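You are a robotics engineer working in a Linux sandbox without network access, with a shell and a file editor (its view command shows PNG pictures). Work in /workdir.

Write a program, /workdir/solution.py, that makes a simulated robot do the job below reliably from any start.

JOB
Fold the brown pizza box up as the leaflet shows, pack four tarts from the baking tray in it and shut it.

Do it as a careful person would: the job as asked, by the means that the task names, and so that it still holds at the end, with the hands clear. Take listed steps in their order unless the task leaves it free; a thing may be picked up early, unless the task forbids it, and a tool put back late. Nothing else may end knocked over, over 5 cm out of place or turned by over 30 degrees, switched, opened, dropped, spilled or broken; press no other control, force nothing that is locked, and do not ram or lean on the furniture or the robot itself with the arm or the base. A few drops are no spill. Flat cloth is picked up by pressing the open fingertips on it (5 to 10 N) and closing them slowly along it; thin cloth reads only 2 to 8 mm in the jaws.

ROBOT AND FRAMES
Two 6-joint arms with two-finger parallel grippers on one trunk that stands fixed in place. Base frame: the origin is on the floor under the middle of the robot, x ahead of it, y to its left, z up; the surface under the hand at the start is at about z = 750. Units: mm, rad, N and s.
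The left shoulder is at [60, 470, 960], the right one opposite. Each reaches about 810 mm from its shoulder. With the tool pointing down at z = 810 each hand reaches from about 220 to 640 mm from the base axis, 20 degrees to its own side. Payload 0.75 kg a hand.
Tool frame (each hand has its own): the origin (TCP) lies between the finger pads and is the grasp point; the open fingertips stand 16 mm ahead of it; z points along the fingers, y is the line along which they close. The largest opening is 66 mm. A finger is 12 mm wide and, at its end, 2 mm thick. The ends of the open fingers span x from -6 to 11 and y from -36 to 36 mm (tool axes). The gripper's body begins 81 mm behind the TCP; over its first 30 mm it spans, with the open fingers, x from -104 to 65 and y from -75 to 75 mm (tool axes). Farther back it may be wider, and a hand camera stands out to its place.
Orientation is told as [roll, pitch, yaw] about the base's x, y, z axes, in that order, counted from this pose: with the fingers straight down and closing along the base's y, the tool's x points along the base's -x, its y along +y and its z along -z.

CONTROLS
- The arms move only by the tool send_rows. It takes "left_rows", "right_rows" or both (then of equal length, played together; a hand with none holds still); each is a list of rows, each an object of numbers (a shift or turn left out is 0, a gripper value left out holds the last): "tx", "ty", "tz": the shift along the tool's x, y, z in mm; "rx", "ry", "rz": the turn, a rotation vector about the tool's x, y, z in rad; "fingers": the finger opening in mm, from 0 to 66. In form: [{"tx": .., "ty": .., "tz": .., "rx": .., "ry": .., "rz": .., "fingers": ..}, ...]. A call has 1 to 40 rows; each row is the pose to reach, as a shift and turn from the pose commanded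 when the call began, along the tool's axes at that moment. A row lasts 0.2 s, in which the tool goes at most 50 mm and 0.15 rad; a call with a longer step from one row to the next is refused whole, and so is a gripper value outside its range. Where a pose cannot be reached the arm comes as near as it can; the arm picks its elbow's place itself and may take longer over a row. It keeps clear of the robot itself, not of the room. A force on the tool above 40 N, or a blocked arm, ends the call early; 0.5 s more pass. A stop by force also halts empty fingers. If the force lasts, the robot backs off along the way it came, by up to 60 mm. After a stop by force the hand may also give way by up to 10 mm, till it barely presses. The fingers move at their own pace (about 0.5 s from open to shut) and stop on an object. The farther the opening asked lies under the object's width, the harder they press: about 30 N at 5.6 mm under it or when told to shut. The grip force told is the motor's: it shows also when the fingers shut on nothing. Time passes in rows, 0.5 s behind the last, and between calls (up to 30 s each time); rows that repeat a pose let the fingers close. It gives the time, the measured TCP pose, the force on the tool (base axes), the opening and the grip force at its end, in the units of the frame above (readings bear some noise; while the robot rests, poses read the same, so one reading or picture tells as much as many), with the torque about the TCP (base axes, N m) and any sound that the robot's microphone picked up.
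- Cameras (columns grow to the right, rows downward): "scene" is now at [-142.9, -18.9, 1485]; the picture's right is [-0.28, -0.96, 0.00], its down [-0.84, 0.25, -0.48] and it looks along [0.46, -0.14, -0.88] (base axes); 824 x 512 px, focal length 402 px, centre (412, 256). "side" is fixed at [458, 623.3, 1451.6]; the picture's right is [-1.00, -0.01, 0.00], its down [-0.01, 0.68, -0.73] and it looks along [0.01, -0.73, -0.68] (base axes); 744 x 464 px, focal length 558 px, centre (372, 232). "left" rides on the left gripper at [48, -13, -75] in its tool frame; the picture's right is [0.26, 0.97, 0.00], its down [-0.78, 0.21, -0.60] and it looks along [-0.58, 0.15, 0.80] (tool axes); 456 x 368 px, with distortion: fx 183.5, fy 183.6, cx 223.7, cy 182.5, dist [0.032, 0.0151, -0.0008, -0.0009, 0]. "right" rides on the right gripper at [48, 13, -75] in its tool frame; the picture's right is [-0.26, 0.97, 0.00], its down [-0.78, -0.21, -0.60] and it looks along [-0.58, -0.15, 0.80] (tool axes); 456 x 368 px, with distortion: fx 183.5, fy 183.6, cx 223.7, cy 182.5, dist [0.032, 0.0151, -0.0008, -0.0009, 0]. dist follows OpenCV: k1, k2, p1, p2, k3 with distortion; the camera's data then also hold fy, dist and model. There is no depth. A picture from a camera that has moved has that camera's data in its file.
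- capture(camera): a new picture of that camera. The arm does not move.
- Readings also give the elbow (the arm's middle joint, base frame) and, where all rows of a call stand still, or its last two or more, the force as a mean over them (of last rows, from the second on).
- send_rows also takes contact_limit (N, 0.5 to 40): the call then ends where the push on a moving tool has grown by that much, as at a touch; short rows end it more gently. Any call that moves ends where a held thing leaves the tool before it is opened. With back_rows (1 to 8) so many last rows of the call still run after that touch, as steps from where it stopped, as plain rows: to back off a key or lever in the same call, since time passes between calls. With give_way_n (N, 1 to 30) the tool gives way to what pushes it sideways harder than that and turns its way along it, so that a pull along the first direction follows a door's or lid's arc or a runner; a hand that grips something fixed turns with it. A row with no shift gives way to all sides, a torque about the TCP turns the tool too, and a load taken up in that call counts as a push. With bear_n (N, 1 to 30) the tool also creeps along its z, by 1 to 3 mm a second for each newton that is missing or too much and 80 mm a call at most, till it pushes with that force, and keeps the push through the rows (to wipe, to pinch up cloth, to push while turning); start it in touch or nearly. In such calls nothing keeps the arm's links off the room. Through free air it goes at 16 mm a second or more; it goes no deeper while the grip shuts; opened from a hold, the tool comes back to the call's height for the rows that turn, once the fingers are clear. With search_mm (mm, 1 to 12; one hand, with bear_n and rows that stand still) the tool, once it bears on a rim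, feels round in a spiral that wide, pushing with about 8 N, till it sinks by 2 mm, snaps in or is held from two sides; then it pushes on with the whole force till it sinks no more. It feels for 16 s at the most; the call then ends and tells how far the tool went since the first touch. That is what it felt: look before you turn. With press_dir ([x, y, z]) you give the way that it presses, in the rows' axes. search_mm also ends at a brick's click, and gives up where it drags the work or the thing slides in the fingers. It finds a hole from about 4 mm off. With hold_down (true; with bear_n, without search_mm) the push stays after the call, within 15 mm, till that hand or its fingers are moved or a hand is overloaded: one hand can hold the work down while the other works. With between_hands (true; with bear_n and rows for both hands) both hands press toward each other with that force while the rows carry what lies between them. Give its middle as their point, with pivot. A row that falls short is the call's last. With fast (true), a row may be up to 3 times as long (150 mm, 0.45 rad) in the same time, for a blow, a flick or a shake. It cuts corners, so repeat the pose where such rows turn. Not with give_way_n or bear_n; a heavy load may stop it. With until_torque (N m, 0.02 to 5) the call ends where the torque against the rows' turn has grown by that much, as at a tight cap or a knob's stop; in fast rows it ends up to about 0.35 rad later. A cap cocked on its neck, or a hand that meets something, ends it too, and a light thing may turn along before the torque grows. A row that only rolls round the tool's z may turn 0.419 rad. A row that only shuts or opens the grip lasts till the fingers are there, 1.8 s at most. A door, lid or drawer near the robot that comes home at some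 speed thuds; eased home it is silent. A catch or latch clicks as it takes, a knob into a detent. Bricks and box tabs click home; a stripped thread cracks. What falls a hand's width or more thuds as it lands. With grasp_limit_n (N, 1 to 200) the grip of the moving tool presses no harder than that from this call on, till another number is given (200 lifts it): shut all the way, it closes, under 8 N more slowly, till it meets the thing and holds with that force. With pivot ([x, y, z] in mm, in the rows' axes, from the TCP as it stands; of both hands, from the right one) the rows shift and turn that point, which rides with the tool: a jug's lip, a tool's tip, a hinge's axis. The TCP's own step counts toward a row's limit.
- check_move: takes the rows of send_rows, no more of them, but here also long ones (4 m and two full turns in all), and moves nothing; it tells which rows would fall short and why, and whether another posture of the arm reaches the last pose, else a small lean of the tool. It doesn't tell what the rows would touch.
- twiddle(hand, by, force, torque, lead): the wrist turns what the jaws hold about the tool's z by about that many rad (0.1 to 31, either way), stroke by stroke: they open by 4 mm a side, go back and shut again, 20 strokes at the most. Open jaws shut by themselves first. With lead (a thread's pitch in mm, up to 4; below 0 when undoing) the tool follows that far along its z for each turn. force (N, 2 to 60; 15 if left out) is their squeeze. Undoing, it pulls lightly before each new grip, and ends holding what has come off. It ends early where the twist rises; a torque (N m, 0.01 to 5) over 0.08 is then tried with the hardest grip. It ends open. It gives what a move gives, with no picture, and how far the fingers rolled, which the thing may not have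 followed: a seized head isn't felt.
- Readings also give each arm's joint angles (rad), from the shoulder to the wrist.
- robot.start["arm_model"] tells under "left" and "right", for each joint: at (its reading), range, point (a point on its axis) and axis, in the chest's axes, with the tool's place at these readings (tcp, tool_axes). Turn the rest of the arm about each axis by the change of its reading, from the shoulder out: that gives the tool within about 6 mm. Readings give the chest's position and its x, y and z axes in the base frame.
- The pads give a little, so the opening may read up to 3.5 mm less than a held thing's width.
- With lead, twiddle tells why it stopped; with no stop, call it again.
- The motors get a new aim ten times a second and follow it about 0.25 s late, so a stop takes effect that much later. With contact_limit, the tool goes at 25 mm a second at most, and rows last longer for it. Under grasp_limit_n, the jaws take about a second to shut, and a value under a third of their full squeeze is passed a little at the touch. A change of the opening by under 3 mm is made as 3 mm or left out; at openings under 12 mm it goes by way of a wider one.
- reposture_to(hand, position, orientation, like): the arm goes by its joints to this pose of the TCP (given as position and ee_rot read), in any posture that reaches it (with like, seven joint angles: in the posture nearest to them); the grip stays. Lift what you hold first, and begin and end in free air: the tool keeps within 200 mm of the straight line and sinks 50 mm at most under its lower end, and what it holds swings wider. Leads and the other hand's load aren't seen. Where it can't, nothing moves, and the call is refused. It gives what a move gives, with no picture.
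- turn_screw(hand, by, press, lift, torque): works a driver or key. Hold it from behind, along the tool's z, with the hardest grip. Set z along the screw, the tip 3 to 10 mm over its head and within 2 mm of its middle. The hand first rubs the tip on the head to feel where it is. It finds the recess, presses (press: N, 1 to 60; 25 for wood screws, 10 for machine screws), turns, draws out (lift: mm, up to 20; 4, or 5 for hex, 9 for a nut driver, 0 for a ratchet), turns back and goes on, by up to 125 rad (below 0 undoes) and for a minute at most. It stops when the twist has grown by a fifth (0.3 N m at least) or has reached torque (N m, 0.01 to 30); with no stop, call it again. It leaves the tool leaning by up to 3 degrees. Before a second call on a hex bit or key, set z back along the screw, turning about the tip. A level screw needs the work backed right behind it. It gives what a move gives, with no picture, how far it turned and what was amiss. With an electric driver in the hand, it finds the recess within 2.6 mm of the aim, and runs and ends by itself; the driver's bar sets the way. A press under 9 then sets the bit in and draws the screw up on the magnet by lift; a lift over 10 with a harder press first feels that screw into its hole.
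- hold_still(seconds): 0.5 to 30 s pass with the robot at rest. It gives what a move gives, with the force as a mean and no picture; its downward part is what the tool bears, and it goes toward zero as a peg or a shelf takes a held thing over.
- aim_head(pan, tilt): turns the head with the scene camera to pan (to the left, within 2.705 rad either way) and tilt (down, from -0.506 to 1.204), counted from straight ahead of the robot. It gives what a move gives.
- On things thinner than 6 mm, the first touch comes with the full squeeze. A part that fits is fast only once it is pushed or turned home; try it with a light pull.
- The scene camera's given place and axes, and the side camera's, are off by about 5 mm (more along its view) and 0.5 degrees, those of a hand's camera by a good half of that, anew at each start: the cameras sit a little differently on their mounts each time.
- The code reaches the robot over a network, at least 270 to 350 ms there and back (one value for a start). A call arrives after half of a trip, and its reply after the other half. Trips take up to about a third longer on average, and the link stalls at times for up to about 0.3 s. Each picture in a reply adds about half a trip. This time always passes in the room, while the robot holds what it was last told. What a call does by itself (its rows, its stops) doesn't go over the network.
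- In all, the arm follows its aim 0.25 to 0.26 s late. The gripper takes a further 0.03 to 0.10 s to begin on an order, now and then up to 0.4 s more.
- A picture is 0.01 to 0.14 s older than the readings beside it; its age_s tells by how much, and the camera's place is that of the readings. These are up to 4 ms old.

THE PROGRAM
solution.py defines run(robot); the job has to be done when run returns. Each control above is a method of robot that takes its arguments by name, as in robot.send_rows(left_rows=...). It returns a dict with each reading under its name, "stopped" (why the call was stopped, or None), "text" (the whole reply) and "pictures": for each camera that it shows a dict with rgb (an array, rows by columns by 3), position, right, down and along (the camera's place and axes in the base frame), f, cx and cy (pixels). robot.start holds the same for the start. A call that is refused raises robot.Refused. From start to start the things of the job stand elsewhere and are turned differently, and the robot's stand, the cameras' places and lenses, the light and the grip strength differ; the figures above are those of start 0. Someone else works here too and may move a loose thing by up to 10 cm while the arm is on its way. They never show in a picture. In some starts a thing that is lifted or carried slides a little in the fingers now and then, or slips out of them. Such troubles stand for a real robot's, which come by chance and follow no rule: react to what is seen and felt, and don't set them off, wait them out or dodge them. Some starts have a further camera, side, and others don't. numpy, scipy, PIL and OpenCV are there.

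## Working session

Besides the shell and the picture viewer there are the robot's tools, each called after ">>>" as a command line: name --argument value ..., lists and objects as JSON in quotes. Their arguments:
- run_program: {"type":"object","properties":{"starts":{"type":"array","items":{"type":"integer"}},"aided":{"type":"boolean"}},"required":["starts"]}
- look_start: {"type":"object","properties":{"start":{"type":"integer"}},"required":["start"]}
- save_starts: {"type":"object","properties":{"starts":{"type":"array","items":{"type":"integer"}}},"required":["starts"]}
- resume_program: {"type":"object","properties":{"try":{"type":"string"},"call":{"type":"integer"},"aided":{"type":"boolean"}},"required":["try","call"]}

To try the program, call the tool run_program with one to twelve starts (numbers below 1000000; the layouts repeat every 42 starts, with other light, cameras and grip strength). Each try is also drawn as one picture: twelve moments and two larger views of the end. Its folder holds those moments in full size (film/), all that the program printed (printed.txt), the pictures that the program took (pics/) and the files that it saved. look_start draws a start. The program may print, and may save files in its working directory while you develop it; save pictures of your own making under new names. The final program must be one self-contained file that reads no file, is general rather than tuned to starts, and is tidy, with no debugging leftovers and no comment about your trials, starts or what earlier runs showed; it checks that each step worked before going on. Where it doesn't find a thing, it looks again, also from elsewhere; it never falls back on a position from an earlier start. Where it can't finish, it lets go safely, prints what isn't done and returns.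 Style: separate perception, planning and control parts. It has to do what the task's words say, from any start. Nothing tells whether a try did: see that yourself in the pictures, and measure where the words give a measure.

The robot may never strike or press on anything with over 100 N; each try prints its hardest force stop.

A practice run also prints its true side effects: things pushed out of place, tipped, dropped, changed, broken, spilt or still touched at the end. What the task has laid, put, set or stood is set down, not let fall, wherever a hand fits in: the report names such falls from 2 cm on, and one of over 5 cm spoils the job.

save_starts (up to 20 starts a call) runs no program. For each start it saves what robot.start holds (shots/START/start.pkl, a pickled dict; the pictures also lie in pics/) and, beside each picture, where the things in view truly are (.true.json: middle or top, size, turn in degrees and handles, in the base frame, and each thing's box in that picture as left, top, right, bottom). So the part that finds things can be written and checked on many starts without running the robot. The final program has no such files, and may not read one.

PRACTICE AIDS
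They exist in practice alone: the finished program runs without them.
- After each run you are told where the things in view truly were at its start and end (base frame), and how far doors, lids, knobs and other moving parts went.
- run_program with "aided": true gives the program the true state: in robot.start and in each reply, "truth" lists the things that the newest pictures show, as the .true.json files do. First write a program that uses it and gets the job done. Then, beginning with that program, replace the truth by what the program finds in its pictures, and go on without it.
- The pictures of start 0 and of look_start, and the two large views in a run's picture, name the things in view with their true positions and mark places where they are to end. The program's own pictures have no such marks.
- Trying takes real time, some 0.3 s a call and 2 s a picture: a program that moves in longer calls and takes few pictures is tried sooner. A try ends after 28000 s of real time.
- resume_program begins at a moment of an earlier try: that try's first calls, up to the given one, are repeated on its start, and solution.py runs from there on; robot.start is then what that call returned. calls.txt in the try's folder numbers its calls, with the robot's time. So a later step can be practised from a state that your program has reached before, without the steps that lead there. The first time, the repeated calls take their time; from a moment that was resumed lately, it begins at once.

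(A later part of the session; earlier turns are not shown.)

```bash
cd /workdir && cat src/a_geom.py src/b_box.py src/d_plan.py
```

```text
"""Folds a pizza box from its blank, packs four tarts in it and shuts it.

Lengths are in mm and angles in degrees, except joint angles, which are in rad.
The box frame lies on the table under the middle of the box's floor, with y
toward the roll-over front wall and x toward the side far from the robot.
The tip frame has the tool's axes and lies midway between the fingertips.
"""
import math
from collections import namedtuple

import cv2
import numpy as np
from scipy.linalg import block_diag
from scipy.spatial.transform import Rotation


# ==========================================================================
# Geometry
# ==========================================================================

def sin(degrees):
    return math.sin(math.radians(degrees))


def cos(degrees):
    return math.cos(math.radians(degrees))


def pose(rotation, position):
    frame = np.eye(4)
    frame[:3, :3] = rotation
    frame[:3, 3] = position
    return frame


def shift(x=0.0, y=0.0, z=0.0):
    return pose(np.eye(3), (x, y, z))


def twist(six):
    """The frame with this shift and rotation vector."""
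    return pose(Rotation.from_rotvec(np.radians(six[3:6])).as_matrix(), six[:3])


def untwist(frame):
    return np.r_[frame[:3, 3], np.degrees(Rotation.from_matrix(frame[:3, :3]).as_rotvec())]


def turn(x=0.0, y=0.0, z=0.0):
    return twist([0, 0, 0, x, y, z])


def inv(frame):
    return pose(frame[:3, :3].T, -frame[:3, :3].T @ frame[:3, 3])


def apply(frame, points):
    return np.asarray(points, float) @ frame[:3, :3].T + frame[:3, 3]


def blend(a, b, share):
    return a @ twist(untwist(inv(a) @ b) * share)


def heading(frame):
    return math.degrees(math.atan2(frame[1, 0], frame[0, 0]))


def square_up(columns):
    """The rotation nearest to three measured axes."""
    u, _, v = np.linalg.svd(np.array(columns, float).T)
    return u @ v


def unit(vectors):
    return vectors / (np.linalg.norm(vectors, axis=-1, keepdims=True) + 1e-9)


def slopes(function, at, step=0.02):
    """The Jacobian of a function, by differences."""
    middle = function(at)
    return np.array([(function(at + step * e) - middle) / step for e in np.eye(len(at))]).T


def inside(polygon, points):
    a = np.asarray(polygon, float)
    b = np.roll(a, -1, 0)
    x, y = points[:, :1], points[:, 1:2]
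    with np.errstate(all='ignore'):
        crossing = a[:, 0] + (y - a[:, 1]) * (b[:, 0] - a[:, 0]) / (b[:, 1] - a[:, 1])
        return (((a[:, 1] > y) != (b[:, 1] > y)) & (x < crossing)).sum(1) % 2 == 1


DOWN = turn(y=180)
TIP = shift(3.7, 0, 16)
OPEN = 66.0
TABLE = 750.0


class Chain:
    """One arm's six joints, from the robot's own arm model."""
    USED = [0, 1, 3, 4, 5, 6]

    def __init__(self, model, chest):
        self.zero = np.array(model['at'])[self.USED]
        self.limits = np.array(model['range'])[self.USED]
        self.points = np.array(model['point'])[self.USED] + chest
        self.axes = unit(np.array(model['axis'])[self.USED])
        self.tool = pose(square_up(model['tool_axes']), np.array(model['tcp']) + chest)
        self.shoulder = self.points[1]

    def forward(self, joints):
        """The tool's frame and its Jacobian."""
        frame, axes, points = np.eye(4), [], []
        turns = Rotation.from_rotvec(self.axes * (joints - self.zero)[:, None]).as_matrix()
        for axis, point, rotation in zip(self.axes, self.points, turns):
            axes.append(frame[:3, :3] @ axis)
            points.append(frame[:3, :3] @ point + frame[:3, 3])
            frame = frame @ pose(rotation, point - rotation @ point)
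        frame = frame @ self.tool
        return frame, np.vstack([np.cross(axes, frame[:3, 3] - points).T, np.transpose(axes)])

    def frame(self, joints):
        return self.forward(joints)[0]

    def solve(self, target, joints):
        """The joints nearest to the given ones that reach the target, and what they miss it by."""
        weights = np.array([1, 1, 1, 200, 200, 200.0])
        for _ in range(60):
            frame, jacobian = self.forward(joints)
            rotation = Rotation.from_matrix(target[:3, :3] @ frame[:3, :3].T).as_rotvec()
            error = np.r_[target[:3, 3] - frame[:3, 3], rotation] * weights
            if np.abs(error).max() < 0.02:
                break
            jacobian = jacobian * weights[:, None]
            step = np.linalg.solve(jacobian.T @ jacobian + 9 * np.eye(6), jacobian.T @ error)
            joints = joints + step / max(1, np.abs(step).max() / 0.3)
        return joints, np.abs(error).max()


# ==========================================================================
# The box: panels of the flat blank, each hinged to its parent
# ==========================================================================

CARD = 2.8
WALL = 48.0
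SIDES = {'near': -1, 'far': 1}
Panel = namedtuple('Panel', 'parent crease axis outline')


def mirrored(outline):
    return [(-x, y) for x, y in outline[::-1]]


def blank_panels():
    def across(parent, crease, way, half):
        return Panel(parent, (0, crease), (way, 0), half + mirrored(half))

    panels = {
        'floor': across(None, 0, 1, [(86.5, -91.5), (86.5, 91.5)]),
        'front': across('floor', 91.5, 1, [(86.5, 91.5), (86.5, 139.5)]),
        'top': across('front', 139.5, 1, [(82.5, 139.5), (82.5, 146.4)]),
        'inner': across('top', 146.4, 1, [(82.5, 146.4), (82.5, 191.5), (64, 191.5),
                                          (62, 194), (31, 194), (29, 191.5)]),
        'back': across('floor', -91.5, -1, [(86.5, -139.5), (86.5, -91.5)]),
        'lid': across('back', -139.5, -1, [(82, -312), (82, -139.5)]),
        'flap': across('lid', -312, -1, [(66, -350), (77, -312)]),
    }
    for name, sign in SIDES.items():
        place = list if sign > 0 else mirrored
        side = name + ' side'
        panels[side] = Panel('floor', (86.5 * sign, 0), (0, -sign), place(
            [(86.5, -88), (134.5, -88), (134.5, 88), (86.5, 88)]))
        panels[name + ' front ear'] = Panel(side, (0, 88), (1, 0), place(
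            [(89.5, 88), (133, 88), (133, 128), (120, 146.5), (89.5, 146.5)]))
        panels[name + ' back ear'] = Panel(side, (0, -88), (-1, 0), place(
            [(89.5, -142), (120, -142), (133, -124), (133, -88), (89.5, -88)]))
        panels[name + ' wing'] = Panel('lid', (82 * sign, 0), (0, -sign), place(
            [(82, -303), (121, -291), (121, -187), (109, -168), (95, -153), (82, -147)]))
    return panels


PANELS = blank_panels()
SLOTS = [[(x - 18, 82), (x - 18, 87), (x + 18, 87), (x + 18, 82)] for x in (47, -47)]


def panel_frames(folds):
    """For each panel, the map from the flat blank's coordinates to the box frame."""
    frames = {None: np.eye(4)}
    for name, panel in PANELS.items():
        hinge = np.array([*panel.crease, CARD / 2])
        rotation = turn(*np.multiply(panel.axis, folds.get(name, 0.0)))[:3, :3]
        frames[name] = frames[panel.parent] @ pose(rotation, hinge - rotation @ hinge)
    del frames[None]
    return frames


def edge_samples(gap=5.0):
    """Rows of panel number, place and direction along all edges of the blank."""
    rows = []
    for number, (name, panel) in enumerate(PANELS.items()):
        for outline in [panel.outline] + (SLOTS if name == 'floor' else []):
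            corners = np.array(outline, float)
            for a, b in zip(corners, np.roll(corners, -1, 0)):
                count = int(np.linalg.norm(b - a) / gap + 0.1)
                rows += [(number, *(a + (i + 0.5) / count * (b - a)), *unit(b - a)) for i in range(count)]
    return np.array(rows)


EDGES = edge_samples()


def ray_hits(frames, eye, points):
    """Per panel and point, where the ray through the point meets the panel: 1 at the point, inf if never."""
    hits = np.full((len(PANELS), len(points)), np.inf)
    for number, (name, panel) in enumerate(PANELS.items()):
        back = inv(frames[name])
        start = apply(back, eye)
        way = apply(back, points) - start
        with np.errstate(all='ignore'):
            share = (CARD / 2 - start[2]) / way[:, 2]
            spot = start + share[:, None] * way
        met = (share > 0) & inside(panel.outline, spot)
        for slot in SLOTS if name == 'floor' else []:
            met &= ~inside(slot, spot)
        hits[number, met] = share[met]
    return hits


# ==========================================================================
# Planning: places and steps, in the box frame unless said otherwise
# ==========================================================================

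# A tip frame, the opening, the force to push with and how far along the tool's y that force acts.
Step = namedtuple('Step', 'tip fingers push lever', defaults=(None, np.zeros(3), 0.0))
PRESS, HOVER, OVER_LID = 14.0, 70.0, 280.0

PARKS = {'left': shift(300, 420, 980) @ turn(z=-15) @ DOWN, 'right': shift(280, -580, 1030) @ turn(z=-20) @ DOWN}
LOW_VIEW = shift(-20, -120, 140) @ turn(z=90) @ DOWN
HIGH_VIEW = shift(10, -115, OVER_LID) @ turn(z=-90) @ DOWN
PACKING_VIEW = shift(-10, 0, 150) @ turn(z=60) @ DOWN
SURVEYS = {
    'right': [shift(0, -130, 140) @ turn(z=90) @ DOWN,
              shift(-130, -150, 110) @ turn(x=30) @ DOWN,
              shift(-30, -40, 140) @ turn(z=-70) @ turn(x=30) @ DOWN,
              shift(-70, -60, 90) @ turn(z=90) @ turn(x=35) @ DOWN],
    'left': [shift(0, 150, 140) @ turn(x=-20) @ turn(z=-90) @ DOWN,
             shift(-70, 90, 130) @ turn(x=-25) @ DOWN,
             shift(-30, 110, 110) @ turn(x=-35) @ turn(z=-50) @ DOWN]}


def downward(force):
    return np.array([0, 0, -force])


def above(tip, rises, fingers=None):
    return [Step(shift(z=rise) @ tip, fingers) for rise in rises]


def behind(tip, distances, fingers=None):
    return [Step(tip @ shift(z=-distance), fingers) for distance in distances]


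def pressing(tip, forces):
    return [Step(tip, None, downward(force)) for force in forces]


def between(start, end, count):
    """Folds on the way from one set to another."""
    return [{**start, **{name: start.get(name, 0.0) * (1 - share) + angle * share for name, angle in end.items()}}
            for share in np.linspace(0, 1, count)]


def rest_after(angle):
    """Where a crease comes to rest after it was held at this angle."""
    return 0.64 * angle - 6.5


# ---- where the box is worked on (base frame) ----

def first_station(box, edge):
    """The nearest place where the flat blank's near side lies on the table and within reach."""
    x = np.clip(box[0, 3], edge + 160, max(edge + 160, 500))
    y = np.clip(box[1, 3], -420, math.sqrt(max(450 ** 2 - (x - 60) ** 2, 140 ** 2)) - 470)
    return shift(x, y, TABLE) @ turn(z=heading(box))


def folding_station(edge, tarts):
    return shift(max(edge + 150, 385), min(-290, min(tart[1] for tart in tarts) - 280), TABLE)


def shared_station(edge, tarts):
    """A place that both hands reach, clear of the tarts."""
    x = np.clip(edge + 100, 365, 402)
    return shift(x, np.clip(min(tart[1] for tart in tarts) - 210, -213 - 0.75 * (402 - x), -205), TABLE)


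# ---- the walls ----

def crease_frame(name):
    """A panel's crease in the flat blank's coordinates, with y toward the panel."""
    panel = PANELS[name]
    return shift(*panel.crease) @ turn(z=math.degrees(math.atan2(panel.axis[1], panel.axis[0])))


DRAG_GRIP = shift(-30, -20, CARD) @ turn(z=90) @ DOWN
CARRY_GRIP = crease_frame('near side') @ shift(z=CARD / 2) @ turn(x=-5) @ shift(z=WALL - 16) @ DOWN

# What is folded by pinching: its hinges, crease and length, the least angle to rest at and the angle to bend it to.
Flap = namedtuple('Flap', 'hinges crease length least goal')
FLAPS = {
    'near side': Flap(['near side'], crease_frame('near side'), WALL, 78, 148),
    'far side': Flap(['far side'], crease_frame('far side'), WALL, 78, 148),
    'inner wall': Flap(['top', 'inner'], shift(0, 143), 48.5, 90, 176),
    'front wall': Flap(['front'], crease_frame('front'), 54.5, 27, 85),
}

# The hand's yaw on each ear before it is folded, which leaves the wrist room to twist it.
EARS = {'far back ear': 90, 'near back ear': -90, 'near front ear': 90, 'far front ear': -90}


def ear_grip(name, folds, radius=30.0, depth=15.0):
    """The tip frame that holds an ear by its faces from above."""
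    side = PANELS[name].parent
    x, y = PANELS[side].crease[0], PANELS[name].crease[1]
    upright = shift(x, y + math.copysign(radius, y), WALL - depth) @ turn(z=EARS[name]) @ DOWN
    return panel_frames(folds)[name] @ inv(panel_frames({side: 90})[name]) @ upright


class Pinch:
    """Steps for folding a flap whose parent panel lies on the table: the inner fingertip presses on
    the parent, inset from the crease, while the outer one works the flap.  The crease frame lies
    on the table with y toward the flap."""
    GAP, SQUEEZE = 6.0, 7.0

    def __init__(self, crease, length, flipped, angle):
        self.crease, self.length, self.angle = crease, length, angle
        self.reach = length * cos(min(angle, 90)) + CARD / 2 * sin(angle)
        self.inset = min(length + 6, OPEN - self.reach - self.GAP)
        self.flip = turn(z=180 * flipped)
        self.sign = -1 if flipped else 1
        self.last, self.reached, self.way_back = (0, OPEN), angle, []

    def step(self, roll, width, press=PRESS, rise=0.0, squeeze=0.0):
        tilt = width * sin(roll) + CARD
        anchor = shift(0, -self.inset, CARD - min(tilt, 0) + 3.2 * sin(max(roll, 0)) + rise)
        tip = self.crease @ anchor @ turn(x=roll) @ shift(0, width / 2) @ DOWN @ self.flip
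        return Step(tip, max(width - squeeze, 0), downward(press), -self.sign * width / 2 * np.clip(tilt, -1, 1))

    def above(self, height):
        return self.step(0, OPEN, 0, height).tip

    def rolls(self):
        return [self.step(roll, 50).tip for roll in range(0, 49, 4)]

    def near(self, roll):
        return [self.step(roll, OPEN, 0, rise) for rise in (40, 18, 9, 7)]

    def land(self, roll):
        return [self.step(roll, OPEN, 0, rise) for rise in (4, 2, 0.5)] + [self.step(roll, OPEN, press) for press in (5, 10, PRESS)]

    def nip(self):
        return self.reach + self.inset - self.SQUEEZE

    def anchor(self, tip, width):
        """Takes over where the fingers, at this tip frame and opening, have nipped the flap's edge."""
        inner = apply(inv(self.crease) @ tip, (0, -self.sign * width / 2, 0))[1]
        self.inset = max(width - self.reach + 0.095 * self.length * sin(self.angle), 4)
        self.crease = self.crease @ shift(y=inner + self.inset)

    def fold(self, roll, goal):
        """The nipped edge sticks on the outer finger while the hand rolls about the inner tip.  Once the
        flap is steep enough to slide on the finger, the outer tip sweeps it round the crease."""
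        depth, sweeps = self.length * sin(self.angle), goal > 115

        def stuck(now):
            rise = min(depth + self.inset * sin(now), self.length)
            width = math.sqrt(self.length ** 2 - rise ** 2) + self.inset * cos(now) - 0.095 * depth
            return width, now + math.degrees(math.asin(rise / self.length))

        end = next((now for now in np.arange(roll + 2, 46) if stuck(now)[1] > (now + 55 if sweeps else goal)), 46)
        rolls = np.linspace(roll + 2, end, int((end - roll) / 4.5) + 2)
        steps = [self.step(now, stuck(now)[0], squeeze=self.SQUEEZE * (self.angle < 40)) for now in rolls]
        self.last, self.reached = (end, stuck(end)[0]), stuck(end)[1]
        if end == 46 or not sweeps:
            return steps
        radius = min(0.6 * self.length, 0.62 * self.inset)

        def on_arc(at):
            x, z = self.inset + radius * cos(at) + CARD / 2 * sin(at), radius * sin(at) - CARD * cos(at)
            return math.degrees(math.atan2(z, x)), math.hypot(x, z)

        path = list(np.linspace(self.last, on_arc(115), 7)[1:]) + [on_arc(at) for at in np.linspace(115, goal, 6)[1:]]
        self.last, self.reached, self.way_back = on_arc(100), goal, [on_arc(at) for at in np.linspace(goal, 100, 5)[1:]]
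        return steps + [self.step(*place) for place in path]

    def release(self):
        roll, width = self.last
        steps = [self.step(*place, PRESS / 2) for place in self.way_back]
        steps += [self.step(roll, width, 0, rise)._replace(fingers=None) for rise in (2, 8, 15)]
        for share in np.linspace(0, 1, 5)[1:]:
            steps.append(self.step(roll * (1 - 0.4 * share), width + (OPEN - width) * share, 0, 16 + 8 * share))
        return steps + [self.step(0.45 * roll, OPEN, 0, 45), self.step(0.3 * roll, OPEN, 0, 70)]


class RollOver:
    """The left hand's steps for rolling the inner wall over the ears while the box is held down.  The hand leans
    outward: its lower fingertip pushes the front wall upright, then the upper one presses the inner wall round."""
    UPRIGHT, OUTER, INNER, TORQUE, PLACE = 88.0, 35.0, 26.0, 110.0, -58.0

    def __init__(self, folds):
        self.folds = folds

    def hand(self, lower_tip, width, lean, back=0.0):
        return shift(*lower_tip) @ turn(x=-lean) @ shift(self.PLACE, -width / 2, back) @ DOWN

    def wall_push(self, angle, torque=0.0, gap=0.0, back=0.0):
        wall = panel_frames({'front': angle})['front']
        lean = np.interp(angle, (40, self.UPRIGHT), (45, 32))
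        tip = self.hand(apply(wall, (0, 91.5 + self.OUTER, 0)) + (0, gap, 0), OPEN, lean, back)
        return Step(tip, OPEN, wall[:3, 2] * torque / self.OUTER, OPEN / 2)

    def approach(self):
        return [self.wall_push(self.folds['front'], 0, 22, back) for back in (75, 40, 15, 0, 0)]

    def raise_wall(self):
        start = self.folds['front']
        return [self.wall_push(start, 0, 10)] + [self.wall_push(angle, min(3.5 * (angle - start), self.TORQUE))
                                                 for angle in np.linspace(start, self.UPRIGHT, 12)]

    def wall_turn(self, share, clear=0.0):
        folds = {name: self.folds[name] + share * (90 - self.folds[name]) for name in ('top', 'inner')}
        wall = panel_frames({'front': self.UPRIGHT, **folds})['inner']
        upper = apply(wall, (0, 146.4 + self.INNER, 0))
        lean, span = 32, 94 - upper[1]
        lower = upper + (0, span, -span * sin(lean) / cos(lean))
        push = np.array([0, np.interp(share, (0, 0.7), (-3, 0)), np.interp(share, (0, 0.3, 0.8, 1), (0, -6, -6, -3))])
        width = span / cos(lean) + clear
        return Step(self.hand(lower, width, lean), width, push)

    def turn_over(self):
        return ([self.wall_turn(0, clear) for clear in (20, 15, 10, 5)]
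                + [self.wall_turn(share) for share in np.linspace(0, 0.55, 10)])

    @staticmethod
    def release(tip):
        return [Step(tip @ shift(z=-back), width) for width, back in ((30, 0), (36, 10), (42, 30), (55, 60), (OPEN, 90))]


PIN = shift(0, -45, CARD) @ turn(x=15) @ turn(z=90) @ DOWN
RIDGE = shift(-55, 75, 49) @ turn(x=-40) @ DOWN
WALLS_LOCKED = {'front': 90, 'top': 82, 'inner': 98, 'near side': 89, 'far side': 89,
                'near front ear': 90, 'far front ear': 90}


def astride(width, height, gap=0.0):
    """The right hand astride the front wall, with the outer fingertip this gap outside it."""
    return Step(shift(56, 93 + gap - width / 2, height) @ turn(y=13) @ DOWN, width)


# ---- the lid ----

FRONT_GRIP = shift(45, 88.5, 28) @ DOWN
SIDE_GRIP = shift(-86.5, 33, 30) @ turn(x=-45) @ turn(z=-90) @ DOWN
LID_BENT, LID_STANDING, LID_LAID_BACK = {'back': 52, 'lid': 74}, {'back': 46, 'lid': 40}, {'back': 42, 'lid': 25}

# Twists of a panel on the lid, best first: where along its crease the hand holds it,
# the hand's lean along that crease and the angle to bend it to.
Twist = namedtuple('Twist', 'name place lean goal')
TWISTS = {'far wing': [Twist('far wing', -281, 57, 154), Twist('far wing', -279, 74, 120)],
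          'near wing': [Twist('near wing', -283, -62, 154)],
          'flap': [Twist('flap', 0, 0, 100)]}
LEAST_REST = {'far wing': 80, 'near wing': 80, 'flap': 40}


def tipping(angles):
    """Steps that tip the box backward by its front wall, so that the back wall bends against the table."""
    hinge = shift(0, -91.5, CARD / 2)
    return [Step(hinge @ turn(x=angle) @ inv(hinge) @ FRONT_GRIP, None, downward(min(5, angle / 5))) for angle in angles]


def tab_grip(how, flipped, folds, radius=27.0):
    """The tip frame that holds a wing or the flap by its faces, this far from its crease."""
    crease = panel_frames(folds)['lid'] @ shift(0, how.place) @ crease_frame(how.name) @ shift(z=CARD / 2)
    return (crease @ turn(x=folds.get(how.name, 0.0) - 90) @ shift(z=radius) @ turn(y=how.lean)
            @ DOWN @ turn(z=180 * flipped))


def twisting(how, flipped, folds):
    """Tip frames that bend a wing or the flap, and those that bring it back to where it rests."""
    bent = {how.name: how.goal} | (LID_LAID_BACK if how.name == 'flap' else {})
    rested = between(folds, bent, 11)[1] | {how.name: rest_after(how.goal)}
    return [[tab_grip(how, flipped, each) for each in way]
            for way in (between(folds, bent, 24), between(folds | bent, rested, 10))]


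# ---- shutting ----

SHUT = {'back': 89, 'lid': 93, 'flap': 87}
HALF_SHUT = {'back': 90, 'lid': 68}
SHUTTING_X = -20.0


def on_lid(flipped, back, lid, lean, gap):
    """The tip frame with one fingertip on the lid, 55 mm from its crease, and the other behind the back wall."""
    spot = apply(panel_frames({'back': back, 'lid': lid})['lid'], (SHUTTING_X, -194.5, 0))
    return shift(*spot) @ shift(0, -gap) @ turn(x=lean) @ shift(0, -OPEN / 2 - 1) @ turn(z=180 * flipped) @ DOWN


def lowering(flipped, folds):
    """Steps that bring the back wall upright and the lid down till its flap hangs before the front wall."""
    start = folds['back'], folds['lid']
    way = np.array([(*start, 50, 25), (*start, 50, 0), (max(start[0], 65), max(start[1], 55), 45, -2),
                    (85, max(start[1], 62), 40, -3), (90, 68, 37, -3)])
    return [Step(on_lid(flipped, *(a + share * (b - a))), None, np.array([0, 1.5, -leg]) * (leg > 0))
            for leg, (a, b) in enumerate(zip(way, way[1:])) for share in np.linspace(0, 1, 6)[1:]]


def lid_press(flipped, angle, force):
    return [Step(on_lid(flipped, 90, angle, 37 - (angle - 68) * 0.85, -3), None, np.array([0, 1.5, -force]))] * 3


def horn(y, z, push=0.0):
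    """The left hand's shut fingers as a slope that guides the flap in behind the front wall."""
    return Step(shift(SHUTTING_X, y + 2, z) @ turn(x=-38) @ DOWN, 0.0, np.array([0, -push, 0]))


def guiding(height):
    """Steps that push the flap's edge, which hangs at this height, in over the front wall."""
    way = [(104, height, 0), (96, height - 2, 1), (90, height - 5, 2), (90, height - 5, 2), (83, height - 8, 3),
           (77, height - 11, 3), (77, height - 11, 3), (75, 64, 3), (75, 59, 3), (75, 55, 3), (75, 55, 3)]
    return [horn(*place) for place in way]


# ---- the tarts ----

TART_PLACES = [(-31, -25), (31, -25), (31, 36), (-31, 36)]
TART_IN_BOX = CARD + TART_HEIGHT
TART_CARRIED, TART_OVER_WALL = TART_HEIGHT + 32, TART_HEIGHT + 60


def tart_grip(middle, yaw, lean=0.0):
    """The tip frame that holds a tart by its rim, given the middle of its top."""
    return shift(*middle) @ turn(z=yaw) @ turn(y=-lean) @ DOWN @ shift(z=14)


def in_box(box, tart):
    return np.abs(apply(inv(box), tart)[:2]).max() < 80


def beside_box(box, tart):
    x, y, _ = apply(inv(box), tart)
    return y > 105 or (y > -60 and abs(x) > 105)


def free_place(packed):
    """The next place in the box, given the places of the tarts that are in it."""
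    def gap(place):
        return min([np.linalg.norm(tart[:2] - place) for tart in packed], default=np.inf)

    spare = [(x, y) for y in range(-35, 46, 5) for x in range(-45, 46, 5)]
    return next((place for place in TART_PLACES if gap(place) > 2 * TART_RADIUS + 2), None) or max(spare, key=gap)


def handover_places(box, edge, tray_places, tarts):
    """Where a tart can be put down for the other hand (base frame): free places on the tray, then on the table."""
    table = [np.array([x, y, TABLE + TART_HEIGHT]) for x in np.arange(edge + 35, 560, 10) for y in range(-110, 140, 10)]
    table = [place for place in table if all(np.linalg.norm(place - other) > 100 for other in tray_places)]
    table.sort(key=lambda place: np.linalg.norm(place[:2] - (380, -20)))
    return [place for place in tray_places + table
            if apply(inv(box), place)[1] > 148 and all(np.linalg.norm(place - tart) > 70 for tart in tarts)]


def straight(a, b, fingers=None, pace=18.0):
    change = untwist(inv(a) @ b)
    count = int(max(np.linalg.norm(change[:3]) / pace, np.linalg.norm(change[3:]) / 6)) + 1
    return [Step(blend(a, b, share), fingers) for share in np.arange(1, count + 1) / count]
```

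```bash
cd /workdir && cat src/e_arm.py
```

```text
# ==========================================================================
# Control: one arm
# ==========================================================================

class Failure(Exception):
    """A step that could not be done."""


class Arm:
    """Moves the fingertips to true poses, with the joints' lag and give allowed for."""
    STIFFNESS = np.array([80.0, 270, 230, 55, 80, 10])
    ROW_SHIFT, ROW_TURN = 42.0, 7.5

    def __init__(self, robot, name):
        self.robot, self.name, self.reply = robot, name, robot.start
        self.chain = Chain(robot.start['arm_model'][name], np.array(robot.start['chest position']))
        stated = inv(self.read_pose()) @ View(robot.start['pictures'][name]).frame
        self.stated_mount = stated
        self.calibration = Calibration(self.chain, stated)
        self.way = np.zeros(6)
        self.aim = self.joints()
        self.trim = np.zeros(6)
        self.sent, self.in_step, self.other = None, False, None
        self.box, self.clicked, self.laden = None, False, False

    def reading(self, key):
        return self.reply[f'{self.name}_{key}']

    def read_pose(self):
        rotation = Rotation.from_euler('xyz', self.reading('ee_rot')).as_matrix()
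        return pose(rotation @ DOWN[:3, :3], self.reading('position'))

    def joints(self):
        return self.chain.solve(self.read_pose(), np.array(self.reading('joint angles'))[Chain.USED])[0]

    def tip(self, joints=None):
        return self.calibration.tool(self.joints() if joints is None else joints) @ TIP

    def camera(self):
        return self.calibration.tool(self.joints()) @ self.calibration.mount

    def bearing(self, point):
        return math.degrees(math.atan2(*(point - self.chain.shoulder)[1::-1]))

    def distance(self, point):
        return np.linalg.norm((point - self.chain.shoulder)[:2])

    def picture(self):
        view = View(self.robot.capture(camera=self.name)['pictures'][self.name])
        if self.calibration.mount is self.stated_mount and self.reading('width') > OPEN - 1:
            mount = find_mount(view, self.stated_mount)
            self.calibration.mount = self.stated_mount if mount is None else mount
        view.mask_fingers(self.calibration.mount, self.reading('width'))
        return view

    def solve(self, tip, near):
        return self.calibration.joints(tip @ inv(TIP), near)

    def posture(self, tip):
        """The elbow-up joints for a tip frame, with the wrist's roll nearest to its middle; None if out of reach."""
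        bearing = math.radians(self.bearing(tip[:3, 3]))
        roll = (bearing - math.radians(heading(tip @ DOWN)) + math.pi) % (2 * math.pi) - math.pi
        side = np.sign(self.chain.axes[0, 2])
        joints, miss = self.solve(tip, np.array([side * bearing, 0.5, 1.5, 0, 1.2, side * roll]))
        low, high = self.chain.limits.T
        return joints if miss < 0.5 and joints[2] > 0.4 and (joints > low + 0.05).all() and (
            joints < high - 0.05).all() else None

    def room(self, tips):
        """The least distance, in rad, from a joint's end or from the straight wrist along these tip frames."""
        joints, least = self.posture(tips[0]), np.inf
        if joints is None:
            return -np.inf
        for tip in tips:
            joints, miss = self.solve(tip, joints)
            low, high = self.chain.limits.T
            least = min(least, *(joints - low), *(high - joints), joints[2] - 0.3, joints[4] - 0.15, 1 - miss)
        return least

    def lag(self, joints, give):
        """How far the command must lead the joints for their weight and for their friction, which grows with the load."""
        tool = self.chain.frame(joints)
        lever = self.distance(tool[:3, 3] - 150 * tool[:3, 2])
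        sag = np.array([0, 0.041 * lever, 5.5, 0.5, 1, 0])
        friction = np.array([3, 3.5, 2.5, 4.5, 4, 5]) + np.array([0, 0.48, 0.5, 0, 0, 0]) * np.abs(sag - 1000 * give)
        return (self.way * friction - sag) / 1000

    def tip_jacobian(self, joints, lever=0.0):
        tool, jacobian = self.chain.forward(joints)
        return jacobian[:3] + np.cross(jacobian[3:].T, tool[:3, :3] @ (TIP[:3, 3] + (0, lever, 0))).T

    def give(self, joints, force, lever=0.0):
        """How far the joints give when the fingertips push with this force."""
        return self.tip_jacobian(joints, lever).T @ force / 1000 / self.STIFFNESS

    def command(self, joints, step):
        """The pose to send so that the joints come to these angles and the tips press as asked."""
        self.way = np.clip(self.way + (joints - self.aim) / 0.002, -1, 1)
        self.aim = joints
        give = self.give(joints, step.push, step.lever)
        return self.chain.frame(joints + self.trim + self.lag(joints, give) + give)

    def settle(self):
        """In free air, gives the arm an absolute command, from which rows can be counted."""
        self.command_absolutely(self.command(self.joints(), Step(None)))

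    def command_absolutely(self, target):
        angles = Rotation.from_matrix((target @ DOWN)[:3, :3]).as_euler('xyz')
        self.reply = self.robot.reposture_to(hand=self.name, position=target[:3, 3].tolist(),
                                             orientation=angles.tolist())
        self.sent, self.in_step = target, True

    def true_up(self):
        """In free air, adds to the next commands what the joints fell short by."""
        short = np.clip(self.aim - self.joints(), -0.015, 0.015)
        self.way = np.clip(self.way + short / 0.002 * (self.way * short > 0), -1, 1)
        self.trim = self.trim + short

    def hold_to(self, step, slack=2.0):
        """Repeats a step, each time with what the joints fell short by, till the tips are there."""
        for _ in range(4):
            if np.linalg.norm((self.tip() - self.box @ step.tip)[:3, 3]) < slack:
                break
            self.true_up()
            self.work([step] * 2)

    def correct_push(self, force, slack):
        """In contact, adds to the next commands what the push lacks of this force; False if that is within slack."""
        lacking = force + np.array(self.reading('force'))
        if np.linalg.norm(lacking) < slack:
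            return False
        self.trim = self.trim + self.give(self.aim, 0.8 * lacking)
        return True

    def load(self):
        """The upward force on the fingertips, and where it acts along the tool's y."""
        axes, force = self.tip()[:3, :3], np.array(self.reading('force'))
        torque = np.array(self.reading('ft_torque')) * 1000 - np.cross(axes @ TIP[:3, 3], force)
        return force[2], -torque @ axes[:, 0] / max(force[2], 3)

    def follow(self, steps, **options):
        """Runs the steps; where the grip merely lost what it pinched, it goes on with the rest."""
        rows = []
        for step in steps:
            joints, miss = self.solve(step.tip, self.aim)
            if miss > 2:
                raise Failure(f'a pose is out of the {self.name} arm\'s reach')
            target = self.command(joints, step)
            rows += [(target, step.fingers)]
        while rows:
            rows = self.send(rows, options)

    def work(self, steps, **options):
        """Runs steps that are given in the frame of the box, as this arm's camera last saw it."""
        self.follow([step._replace(tip=self.box @ step.tip, push=self.box[:3, :3] @ step.push) for step in steps],
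                    **options)

    def send(self, rows, options):
        """Sends the first rows in one call and returns those that are still to do."""
        spread, last = [], self.sent
        for target, fingers in rows:
            change = untwist(inv(last) @ target)
            count = math.ceil(max(np.linalg.norm(change[:3]) / 48, np.linalg.norm(change[3:]) / 8.4, 1e-6))
            spread += [(blend(last, target, (i + 1) / count), fingers) for i in range(count)]
            last = target
        now = spread[:40]
        message = []
        for target, fingers in now:
            change = untwist(inv(self.sent) @ target)
            row = dict(zip(('tx', 'ty', 'tz', 'rx', 'ry', 'rz'), [*change[:3], *np.radians(change[3:])]))
            message.append({**row, **({} if fingers is None else {'fingers': np.clip(fingers, 0, OPEN)})})
        message = [{key: float(value) for key, value in row.items()} for row in message]
        if 'bear_n' in options:
            way = unit(self.tip_jacobian(self.aim) @ self.give(self.aim, downward(1.0)))
            options = {**options, 'press_dir': (way @ self.sent[:3, :3]).tolist(), 'bear_n': -options['bear_n'] * way[2]}
            self.in_step = False
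        self.reply = self.robot.send_rows(**{self.name + '_rows': message}, **options)
        self.clicked = self.clicked or 'click' in self.reply['text']
        reason = self.reply['stopped'] or ('out of reach' in self.reply['text'] and 'short of its goal')
        if not reason:
            self.sent = now[-1][0]
            return spread[40:]
        print('   STOP', self.robot.n, reason[:70], self.reading('force'))  #D
        self.sent, self.in_step = self.read_pose(), False
        if self.other.in_step:
            self.other.command_absolutely(self.other.sent)
        if self.laden or 'left the tool' not in reason:
            self.aim = self.joints()
            raise Failure(f'the {self.name} arm was {reason}')
        done = int(reason.split('row')[1].split()[0])
        if 'bear_n' not in options:
            self.command_absolutely(now[done - 1][0])
        return spread[min(done, len(spread) - 1):]

    def route(self, tip, fingers=None):
        """Steps along the straight line to a tip frame, turning the way that the wrist allows."""
        goal = self.posture(tip)
        if goal is None:
            raise Failure(f'a pose is out of the {self.name} arm\'s reach')
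        begin, start = self.aim, self.tip(self.aim)
        turns = [self.tip(begin + share * (goal - begin)) for share in np.linspace(0, 1, 9)]
        angle = sum(np.linalg.norm(untwist(inv(a) @ b)[3:]) for a, b in zip(turns, turns[1:]))
        count = math.ceil(max(np.linalg.norm(tip[:3, 3] - start[:3, 3]) / self.ROW_SHIFT, angle / self.ROW_TURN, 1))
        steps = []
        for share in np.arange(1, count + 1) / count:
            frame = self.tip(begin + share * (goal - begin))
            frame[:3, 3] = start[:3, 3] + share * (tip[:3, 3] - start[:3, 3])
            steps.append(Step(frame, fingers))
        return steps + steps[-1:]

    def travel(self, tip, fingers=None):
        self.trim = np.zeros(6)
        if self.sent is None or not self.in_step:
            self.settle()
        self.follow(self.route(tip, fingers))

    def grip(self, widths, **options):
        rows = [(self.sent, width) for width in widths]
        while rows:
            rows = self.send(rows, options)

    def wait(self, seconds):
        self.reply = self.robot.hold_still(seconds=seconds)
```

```bash
cd /workdir && sed -n 1,360p src/f_job.py
```

```text
# ==========================================================================
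# Control: keeping track of the things on the table
# ==========================================================================

class Bench:
    """What is known of the table, the box and the tarts, and the moves and looks that keep it up to date."""
    HEAD_POSES = ((0.0, 0.92), (-0.35, 1.05), (0.35, 1.05))

    def __init__(self, robot):
        self.robot = robot
        self.right, self.left = Arm(robot, 'right'), Arm(robot, 'left')
        self.right.other, self.left.other = self.left, self.right
        self.box, self.shape, self.guesses = shift(420, -240, TABLE), Shape(), [{}]
        self.edge, self.station, self.tarts, self.tray_places, self.packed = None, None, [], [], []

    @property
    def folds(self):
        return self.shape.folds

    def angle(self, *names):
        return sum(self.folds.get(name, 0.0) for name in names)

    def level_box(self):
        return shift(*self.box[:3, 3]) @ turn(z=heading(self.box))

    def lid_stands(self):
        return any(folds.get('back', 0) > 15 for folds in [self.folds] + self.guesses)

    def expect(self, guesses):
        """Notes the folds that the coming action may leave; the next look finds out which it did."""
        self.guesses = list(guesses)

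    def move(self, arm, tip, fingers=OPEN):
        """Travels to a tip frame of the base frame, over the lid's top where the lid is in the way."""
        def raised(frame):
            frame = shift(z=max(TABLE + OVER_LID - frame[2, 3], 0)) @ frame
            upright = shift(*frame[:3, 3]) @ turn(z=heading(frame @ DOWN)) @ DOWN
            choices = (blend(frame, upright, share) for share in (0, 0.3, 0.6, 1))
            return next((choice for choice in choices if arm.room([choice]) > 0.1), upright)

        ends = [arm.tip(arm.aim), tip]
        if self.lid_stands() and min(apply(inv(self.box), end[:3, 3])[1] for end in ends) < -40:
            for frame in map(raised, ends):
                if min(np.abs(untwist(inv(end) @ frame)).max() for end in ends) > 3:
                    arm.travel(frame, fingers)
        arm.travel(tip, fingers)

    def park(self, arm):
        tip = arm.tip(arm.aim)
        lifted = shift(z=TABLE + 130 - tip[2, 3]) @ tip
        if tip[2, 3] < TABLE + 120 and arm.room([lifted]) > 0:
            arm.travel(lifted)
        if np.abs(untwist(inv(tip) @ PARKS[arm.name])).max() > 10:
            self.move(arm, PARKS[arm.name])

    def let_go(self, arm):
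        """Eases off, opens the fingers a little and backs off along them."""
        tip, width = arm.tip(), min(arm.reading('width') + 22, OPEN)
        arm.laden, arm.trim = False, np.zeros(6)
        if arm.sent is not None and tip[2, 3] < TABLE + OVER_LID - 20:
            away = [step for step in behind(tip, (10, 30, 60)) if arm.solve(step.tip, arm.aim)[1] < 1]
            arm.follow([Step(tip)] * 2 + [Step(tip, width)] * 3 + away)

    def scene_views(self):
        for pan, tilt in self.HEAD_POSES:
            self.robot.aim_head(pan=pan, tilt=tilt)
            yield View(self.robot.capture(camera='scene')['pictures']['scene'])

    def scan(self):
        """Finds the box, the table's edge and the loose tarts from the head."""
        for view in self.scene_views():
            found = [search_box(view, view.frame, self.level_box(), {**self.folds, **guess}, 200, 49)
                     for guess in (self.guesses[0], self.guesses[-1])[:len(self.guesses)]]
            box, score = max(found, key=lambda each: each[1])
            self.tell('scan %.2f' % score, box)  #D
            if score > 0.35:
                self.box, self.edge = box, self.edge or table_edge(view)
                self.note_tarts(view)
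                if self.tarts or self.packed:
                    return
        raise Failure('the box or the tarts were not found')

    def note_tarts(self, view):
        self.tarts = [tart for tart in find_tarts(view, view.frame) if beside_box(self.box, tart)][:4]

    def find_loose_tarts(self):
        for view in self.scene_views():
            self.note_tarts(view)
            if len(self.tarts) + len(self.packed) >= 4:
                return
            self.park(self.right)
        if not self.tarts:
            raise Failure('no more tarts were found')

    def match(self, arm, view, box, spread):
        """The best fit of the box to a hand's picture, starting from this frame; None if it is poor."""
        calibration = arm.calibration
        if spread:
            calibration.expect_box(box, spread, spread / 3)
        seen_at, doubt = calibration.predict(arm.joints())
        fits = [fit_box(view, seen_at, inv(calibration.mount), doubt, self.shape.guessing(guess))
                for guess in self.guesses]
        fit = max(filter(None, fits), key=lambda f: (f.matched - 4 * f.missed) / (f.matched + f.missed + 20), default=None)
        return fit if fit and fit.matched >= max(25, 1.3 * fit.missed) and fit.surprise < 60 else None

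    def look(self, arm, spread=8.0):
        """Measures the box from where the hand is.  It may have slid by spread since the last look."""
        view = arm.picture()
        fit = self.match(arm, view, self.box, spread)
        if fit is None:
            found, _ = search_box(view, arm.camera(), self.level_box(), {**self.folds, **self.guesses[-1]}, 126, 35)
            fit = self.match(arm, view, found, 12)
            self.tell('searched', found)  #D
        if fit is None:
            raise Failure('the box is not where it was expected')
        arm.calibration.update(arm.joints(), fit)
        self.box = arm.box = arm.camera() @ fit.seen_at
        self.shape, self.guesses = fit.shape, [{}]
        return fit  #D

    def hover(self, arm, place, spread=8.0, fingers=OPEN):
        """Goes to a tip frame of the box frame and looks, again if the box has moved."""
        for _ in range(3):
            self.move(arm, self.box @ place, fingers)
            self.look(arm, spread)
            off = untwist(inv(self.box @ place) @ arm.tip())
            if np.linalg.norm(off[:3]) < 40 and np.linalg.norm(off[3:]) < 12:
                return

    def overview(self, spread=15.0):
        place = HIGH_VIEW if self.lid_stands() else LOW_VIEW
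        places = (shift(0, -back) @ place for back in range(0, 200, 40))
        self.hover(self.right, next((p for p in places if self.right.room([self.box @ p]) > 0), place), spread)

    def survey(self, arm):
        """Views of the box at rest from several sides, which calibrate the arm."""
        spread = 20
        for place in SURVEYS[arm.name]:
            if arm.posture(self.box @ place) is not None:
                self.move(arm, self.box @ place)
                self.look(arm, spread)
                spread = 0

    def clear_hands(self):
        for arm in (self.left, self.right):
            self.let_go(arm)
        for arm in (self.left, self.right):
            self.park(arm)

    def flip_for(self, tips):
        """Which way round the right hand has more room along the tip frames that tips(flipped) gives."""
        return max((False, True), key=lambda flip: min(self.right.room([self.box @ tip for tip in tips(flip)]), 0.5))


# ==========================================================================
# Control: moving the box
# ==========================================================================

def drag(bench, goal):
    """Slides the flat blank with both fingertips pressed on its floor."""
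    arm = bench.right
    bench.hover(arm, shift(z=HOVER) @ DRAG_GRIP)
    start = bench.level_box()
    way = (goal - start)[:2, 3] * 1.1
    shares = [0, *np.linspace(0, 1, int(np.linalg.norm(way) / 12) + 2), 1, 1]
    arm.follow(above(start @ DRAG_GRIP, (40, 15, 5))
               + [Step(shift(*way * share) @ start @ DRAG_GRIP, OPEN, downward(9)) for share in shares]
               + above(shift(*way) @ start @ DRAG_GRIP, (5, 30, 70, 110, 110)))
    bench.box = shift(*way * 0.85) @ start
    bench.overview()


def carry(bench, goal):
    """Slides and turns the box by its raised near side."""
    arm = bench.right
    bench.hover(arm, shift(z=HOVER) @ CARRY_GRIP)
    start = bench.level_box()
    arm.follow(above(start @ CARRY_GRIP, (40, 15, 0, 0), 50.0) + [Step(start @ CARRY_GRIP, 0.0)], grasp_limit_n=200)
    way, angle = (goal - start)[:2, 3], heading(inv(start) @ goal)
    shares = np.linspace(0, 1, int(max(np.linalg.norm(way) / 15, abs(angle) / 4)) + 2)
    bench.box = shift(*way) @ start @ turn(z=angle)
    bench.expect([{'near side': bench.angle('near side')}])
    end = bench.box @ CARRY_GRIP
    arm.follow([Step(shift(*way * share) @ start @ turn(z=angle * share) @ CARRY_GRIP) for share in shares]
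               + [Step(end), Step(end, 30.0), Step(end, 30.0)] + above(end, (5, 30)) + above(end, (70, 70), OPEN))
    bench.overview()


def bring(bench, goal, slack):
    """Brings the box to within slack of a frame on the table."""
    for _ in range(4):
        walled = bench.angle('near side') > 65
        if np.linalg.norm((goal - bench.box)[:2, 3]) < slack and (
                not walled or abs(heading(inv(bench.box) @ goal)) < slack / 3):
            return
        (carry if walled else drag)(bench, goal)
    raise Failure('the box does not slide to its place')


# ==========================================================================
# Control: folding the walls
# ==========================================================================

BEAR, NIP = 16.0, 13.0


def bear(arm, plan, roll):
    """Settles the press straight down and, on a flat flap, rolls till both fingertips bear; returns the roll."""
    rising, level = False, plan.angle >= 10
    push = (arm.box @ plan.crease)[:3, :3] @ (0, -1.5, -BEAR)
    for _ in range(12):
        force, lever = arm.load()
        inward = -plan.sign * lever / (OPEN / 2)
        if force > 6 and not level:
            level = inward > -0.3 and (rising or inward < 0.6)
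            rising = inward <= -0.3
            roll += 0 if level else 0.6 if rising else -1.2
        if not arm.correct_push(push, 3.5) and level:
            break
        arm.work([plan.step(roll, OPEN)])
    return roll


def pinch(bench, plan, goal):
    """One stroke that folds a flap farther."""
    arm, roll = bench.right, -3.0 if plan.angle < 10 else -0.5
    arm.work(plan.near(roll))
    arm.true_up()
    arm.work(plan.land(roll), grasp_limit_n=NIP)
    roll = bear(arm, plan, roll)
    if plan.angle < 40:
        arm.grip([OPEN - 4, plan.nip()])
        bench.tips(plan, 'nip %.1f' % roll)  #D
        plan.anchor(inv(arm.box) @ arm.tip(), arm.reading('width'))
    arm.work(plan.fold(roll, goal), bear_n=BEAR)
    bench.tips(plan, 'swept %.0f' % plan.reached); bench.peek()  #D
    if plan.reached >= goal:
        arm.wait(6)
    arm.work(plan.release())


def crease(bench, name, station):
    """Folds a flap that lies on the table till it rests at its least angle or more."""
    flap, corner = FLAPS[name], 6.0 * (name == 'front wall')

    def plan():
        angle = max(bench.angle(*flap.hinges), 0) + corner
        flipped = bench.flip_for(lambda flip: Pinch(flap.crease, flap.length, flip, angle).rolls())
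        return Pinch(flap.crease, flap.length, flipped, angle)

    for _ in range(9):
        if bench.angle(*flap.hinges) >= flap.least:
            return
        bring(bench, station(), 30 if name == 'near side' else 70)
        bench.hover(bench.right, plan().above(HOVER + 3 * corner))
        stroke, count = plan(), len(flap.hinges)
        eased = {hinge: bench.angle(hinge) - 4 for hinge in ('top', 'inner') if corner}
        bench.expect([eased | dict.fromkeys(flap.hinges, bench.angle(*flap.hinges) / count)])
        pinch(bench, stroke, flap.goal)
        rests = np.linspace(bench.angle(*flap.hinges) / count, rest_after(stroke.reached / count) + 4, 4)
        bench.expect(eased | dict.fromkeys(flap.hinges, rest) for rest in rests)
        bench.overview()
    raise Failure(f'the {name} does not stay up')


def twist_ear(bench, name, goal=150.0):
    """Takes an ear by its faces, twists it past its place, and lets go where it comes to rest."""
    def grip(angle):
        return ear_grip(name, {**bench.folds, name: angle})

    arm, start, rest = bench.right, bench.angle(name), rest_after(goal)
    bench.move(arm, arm.box @ shift(z=45) @ grip(start), 44.0)
    bench.expect({name: angle} for angle in np.linspace(start, rest + 5, 4))
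    arm.work(above(grip(start), (20, 5, 0, 0)) + [Step(grip(start), 0.0)], grasp_limit_n=20)
    arm.work([Step(grip(angle)) for angle in np.linspace(start, goal, 20)[1:]])
    bench.tell('twisted'); bench.peek()  #D
    arm.wait(4)
    arm.work([Step(grip(angle)) for angle in np.linspace(goal, rest, 8)[1:]] + [Step(grip(rest), 24.0)] * 2
             + above(grip(rest), (10,)) + above(grip(rest), (30, 55), OPEN))
    bench.overview()


def pin_down(arm):
    """Pins the box's floor to the table with shut fingertips."""
    arm.travel(arm.box @ shift(z=80) @ PIN, 0.0)
    arm.work(above(PIN, (40, 18, 9, 7)))
    arm.true_up()
    arm.work(above(PIN, (4, 1)) + pressing(PIN, (5, 10, PRESS)))
    for _ in range(4):
        if not arm.correct_push(downward(BEAR), 4):
            break
        arm.work(pressing(PIN, [PRESS]))


def turn_over(bench):
    """While the right hand pins the box, the left raises the front wall and hooks the inner wall down."""
    left, right = bench.left, bench.right
    bench.hover(left, RollOver(bench.folds).approach()[0].tip, 0)
    bench.hover(right, shift(0, -45, 100) @ turn(z=90) @ DOWN)
    pin_down(right)
    bench.look(left)
    plan = RollOver(bench.folds)
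    bench.expect([{}, {'front': 60, 'top': 30, 'inner': 75}, {'front': 88, 'top': 50, 'inner': 104}])
    left.work(plan.approach())
    left.true_up()
    left.work(plan.raise_wall())
    left.hold_to(plan.raise_wall()[-1])
    bench.tell('raised', arm=left); bench.peek('front top inner ffe nfe')  #D
    left.work(plan.turn_over())
    left.follow([Step(left.tip(), 21.0)] * 3)
    bench.tell('hooked', arm=left)  #D
    right.work(above(PIN, (2, 10, 40, 80)))
    bench.peek('front top inner ffe nfe')  #D


def lock_wall(bench):
    """The right hand squeezes the inner wall against the front wall; the left presses its tabs into the slots."""
    left, right = bench.left, bench.right
    right.travel(right.box @ astride(54, 95, 7).tip, 54.0)
    right.work([astride(54, height, 7) for height in (70, 50, 35, 28, 28)])
    right.true_up()
    right.work([astride(width, 28, gap) for width, gap in ((54, 7), (46, 4), (38, 2), (30, 1), (22, 0), (16, 0))]
               + [Step(astride(10, 28).tip, 0.0)] * 2, grasp_limit_n=12)
    left.follow(RollOver.release(left.tip(left.aim)))
    right.work(pressing(astride(10, 28).tip, (4, 8, 8, 8)), grasp_limit_n=7)
    bench.tell('pinched'); bench.peek('front top inner ffe nfe')  #D
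    if right.reading('width') > 14:
        raise Failure('the inner wall does not lie against the front wall')
    unlocked = bench.guesses
    bench.shape, bench.guesses = bench.shape.guessing(WALLS_LOCKED | {'top': 60, 'inner': 120}, 2), [{}]
    bench.look(left)
    bench.expect(unlocked[1:] + [WALLS_LOCKED])
    left.travel(left.box @ shift(z=35) @ RIDGE, 0.0)
    left.work(above(RIDGE, (20, 12, 10, 10)))
    left.true_up()
    left.work(above(RIDGE, (5, 2)))
    right.work(pressing(astride(10, 28).tip, (11, 14, 14)))
    left.clicked = False
    for force in range(6, 35, 4):
        if not left.clicked:
            left.work(pressing(RIDGE, [force] * 3))
            bench.tell('ridge %d' % force, arm=left)  #D
    left.work(pressing(RIDGE, (10, 0)) + above(RIDGE, (10, 30, 60, 90)))
    tip = right.tip()
    right.follow([Step(tip)] * 2 + [Step(tip, 30.0)] * 2 + above(tip, (20, 50, 80), 40.0))
    if not left.clicked:
        raise Failure('the inner wall\'s tabs did not click home')
    bench.shape, bench.guesses = bench.shape.guessing(WALLS_LOCKED, 1), [{}]


# ==========================================================================
# Control: folding the lid
# ==========================================================================

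def tip_back(bench):
    """Creases the back wall by tipping the box onto it."""
    arm = bench.right
    bench.hover(arm, shift(z=60) @ FRONT_GRIP)
```

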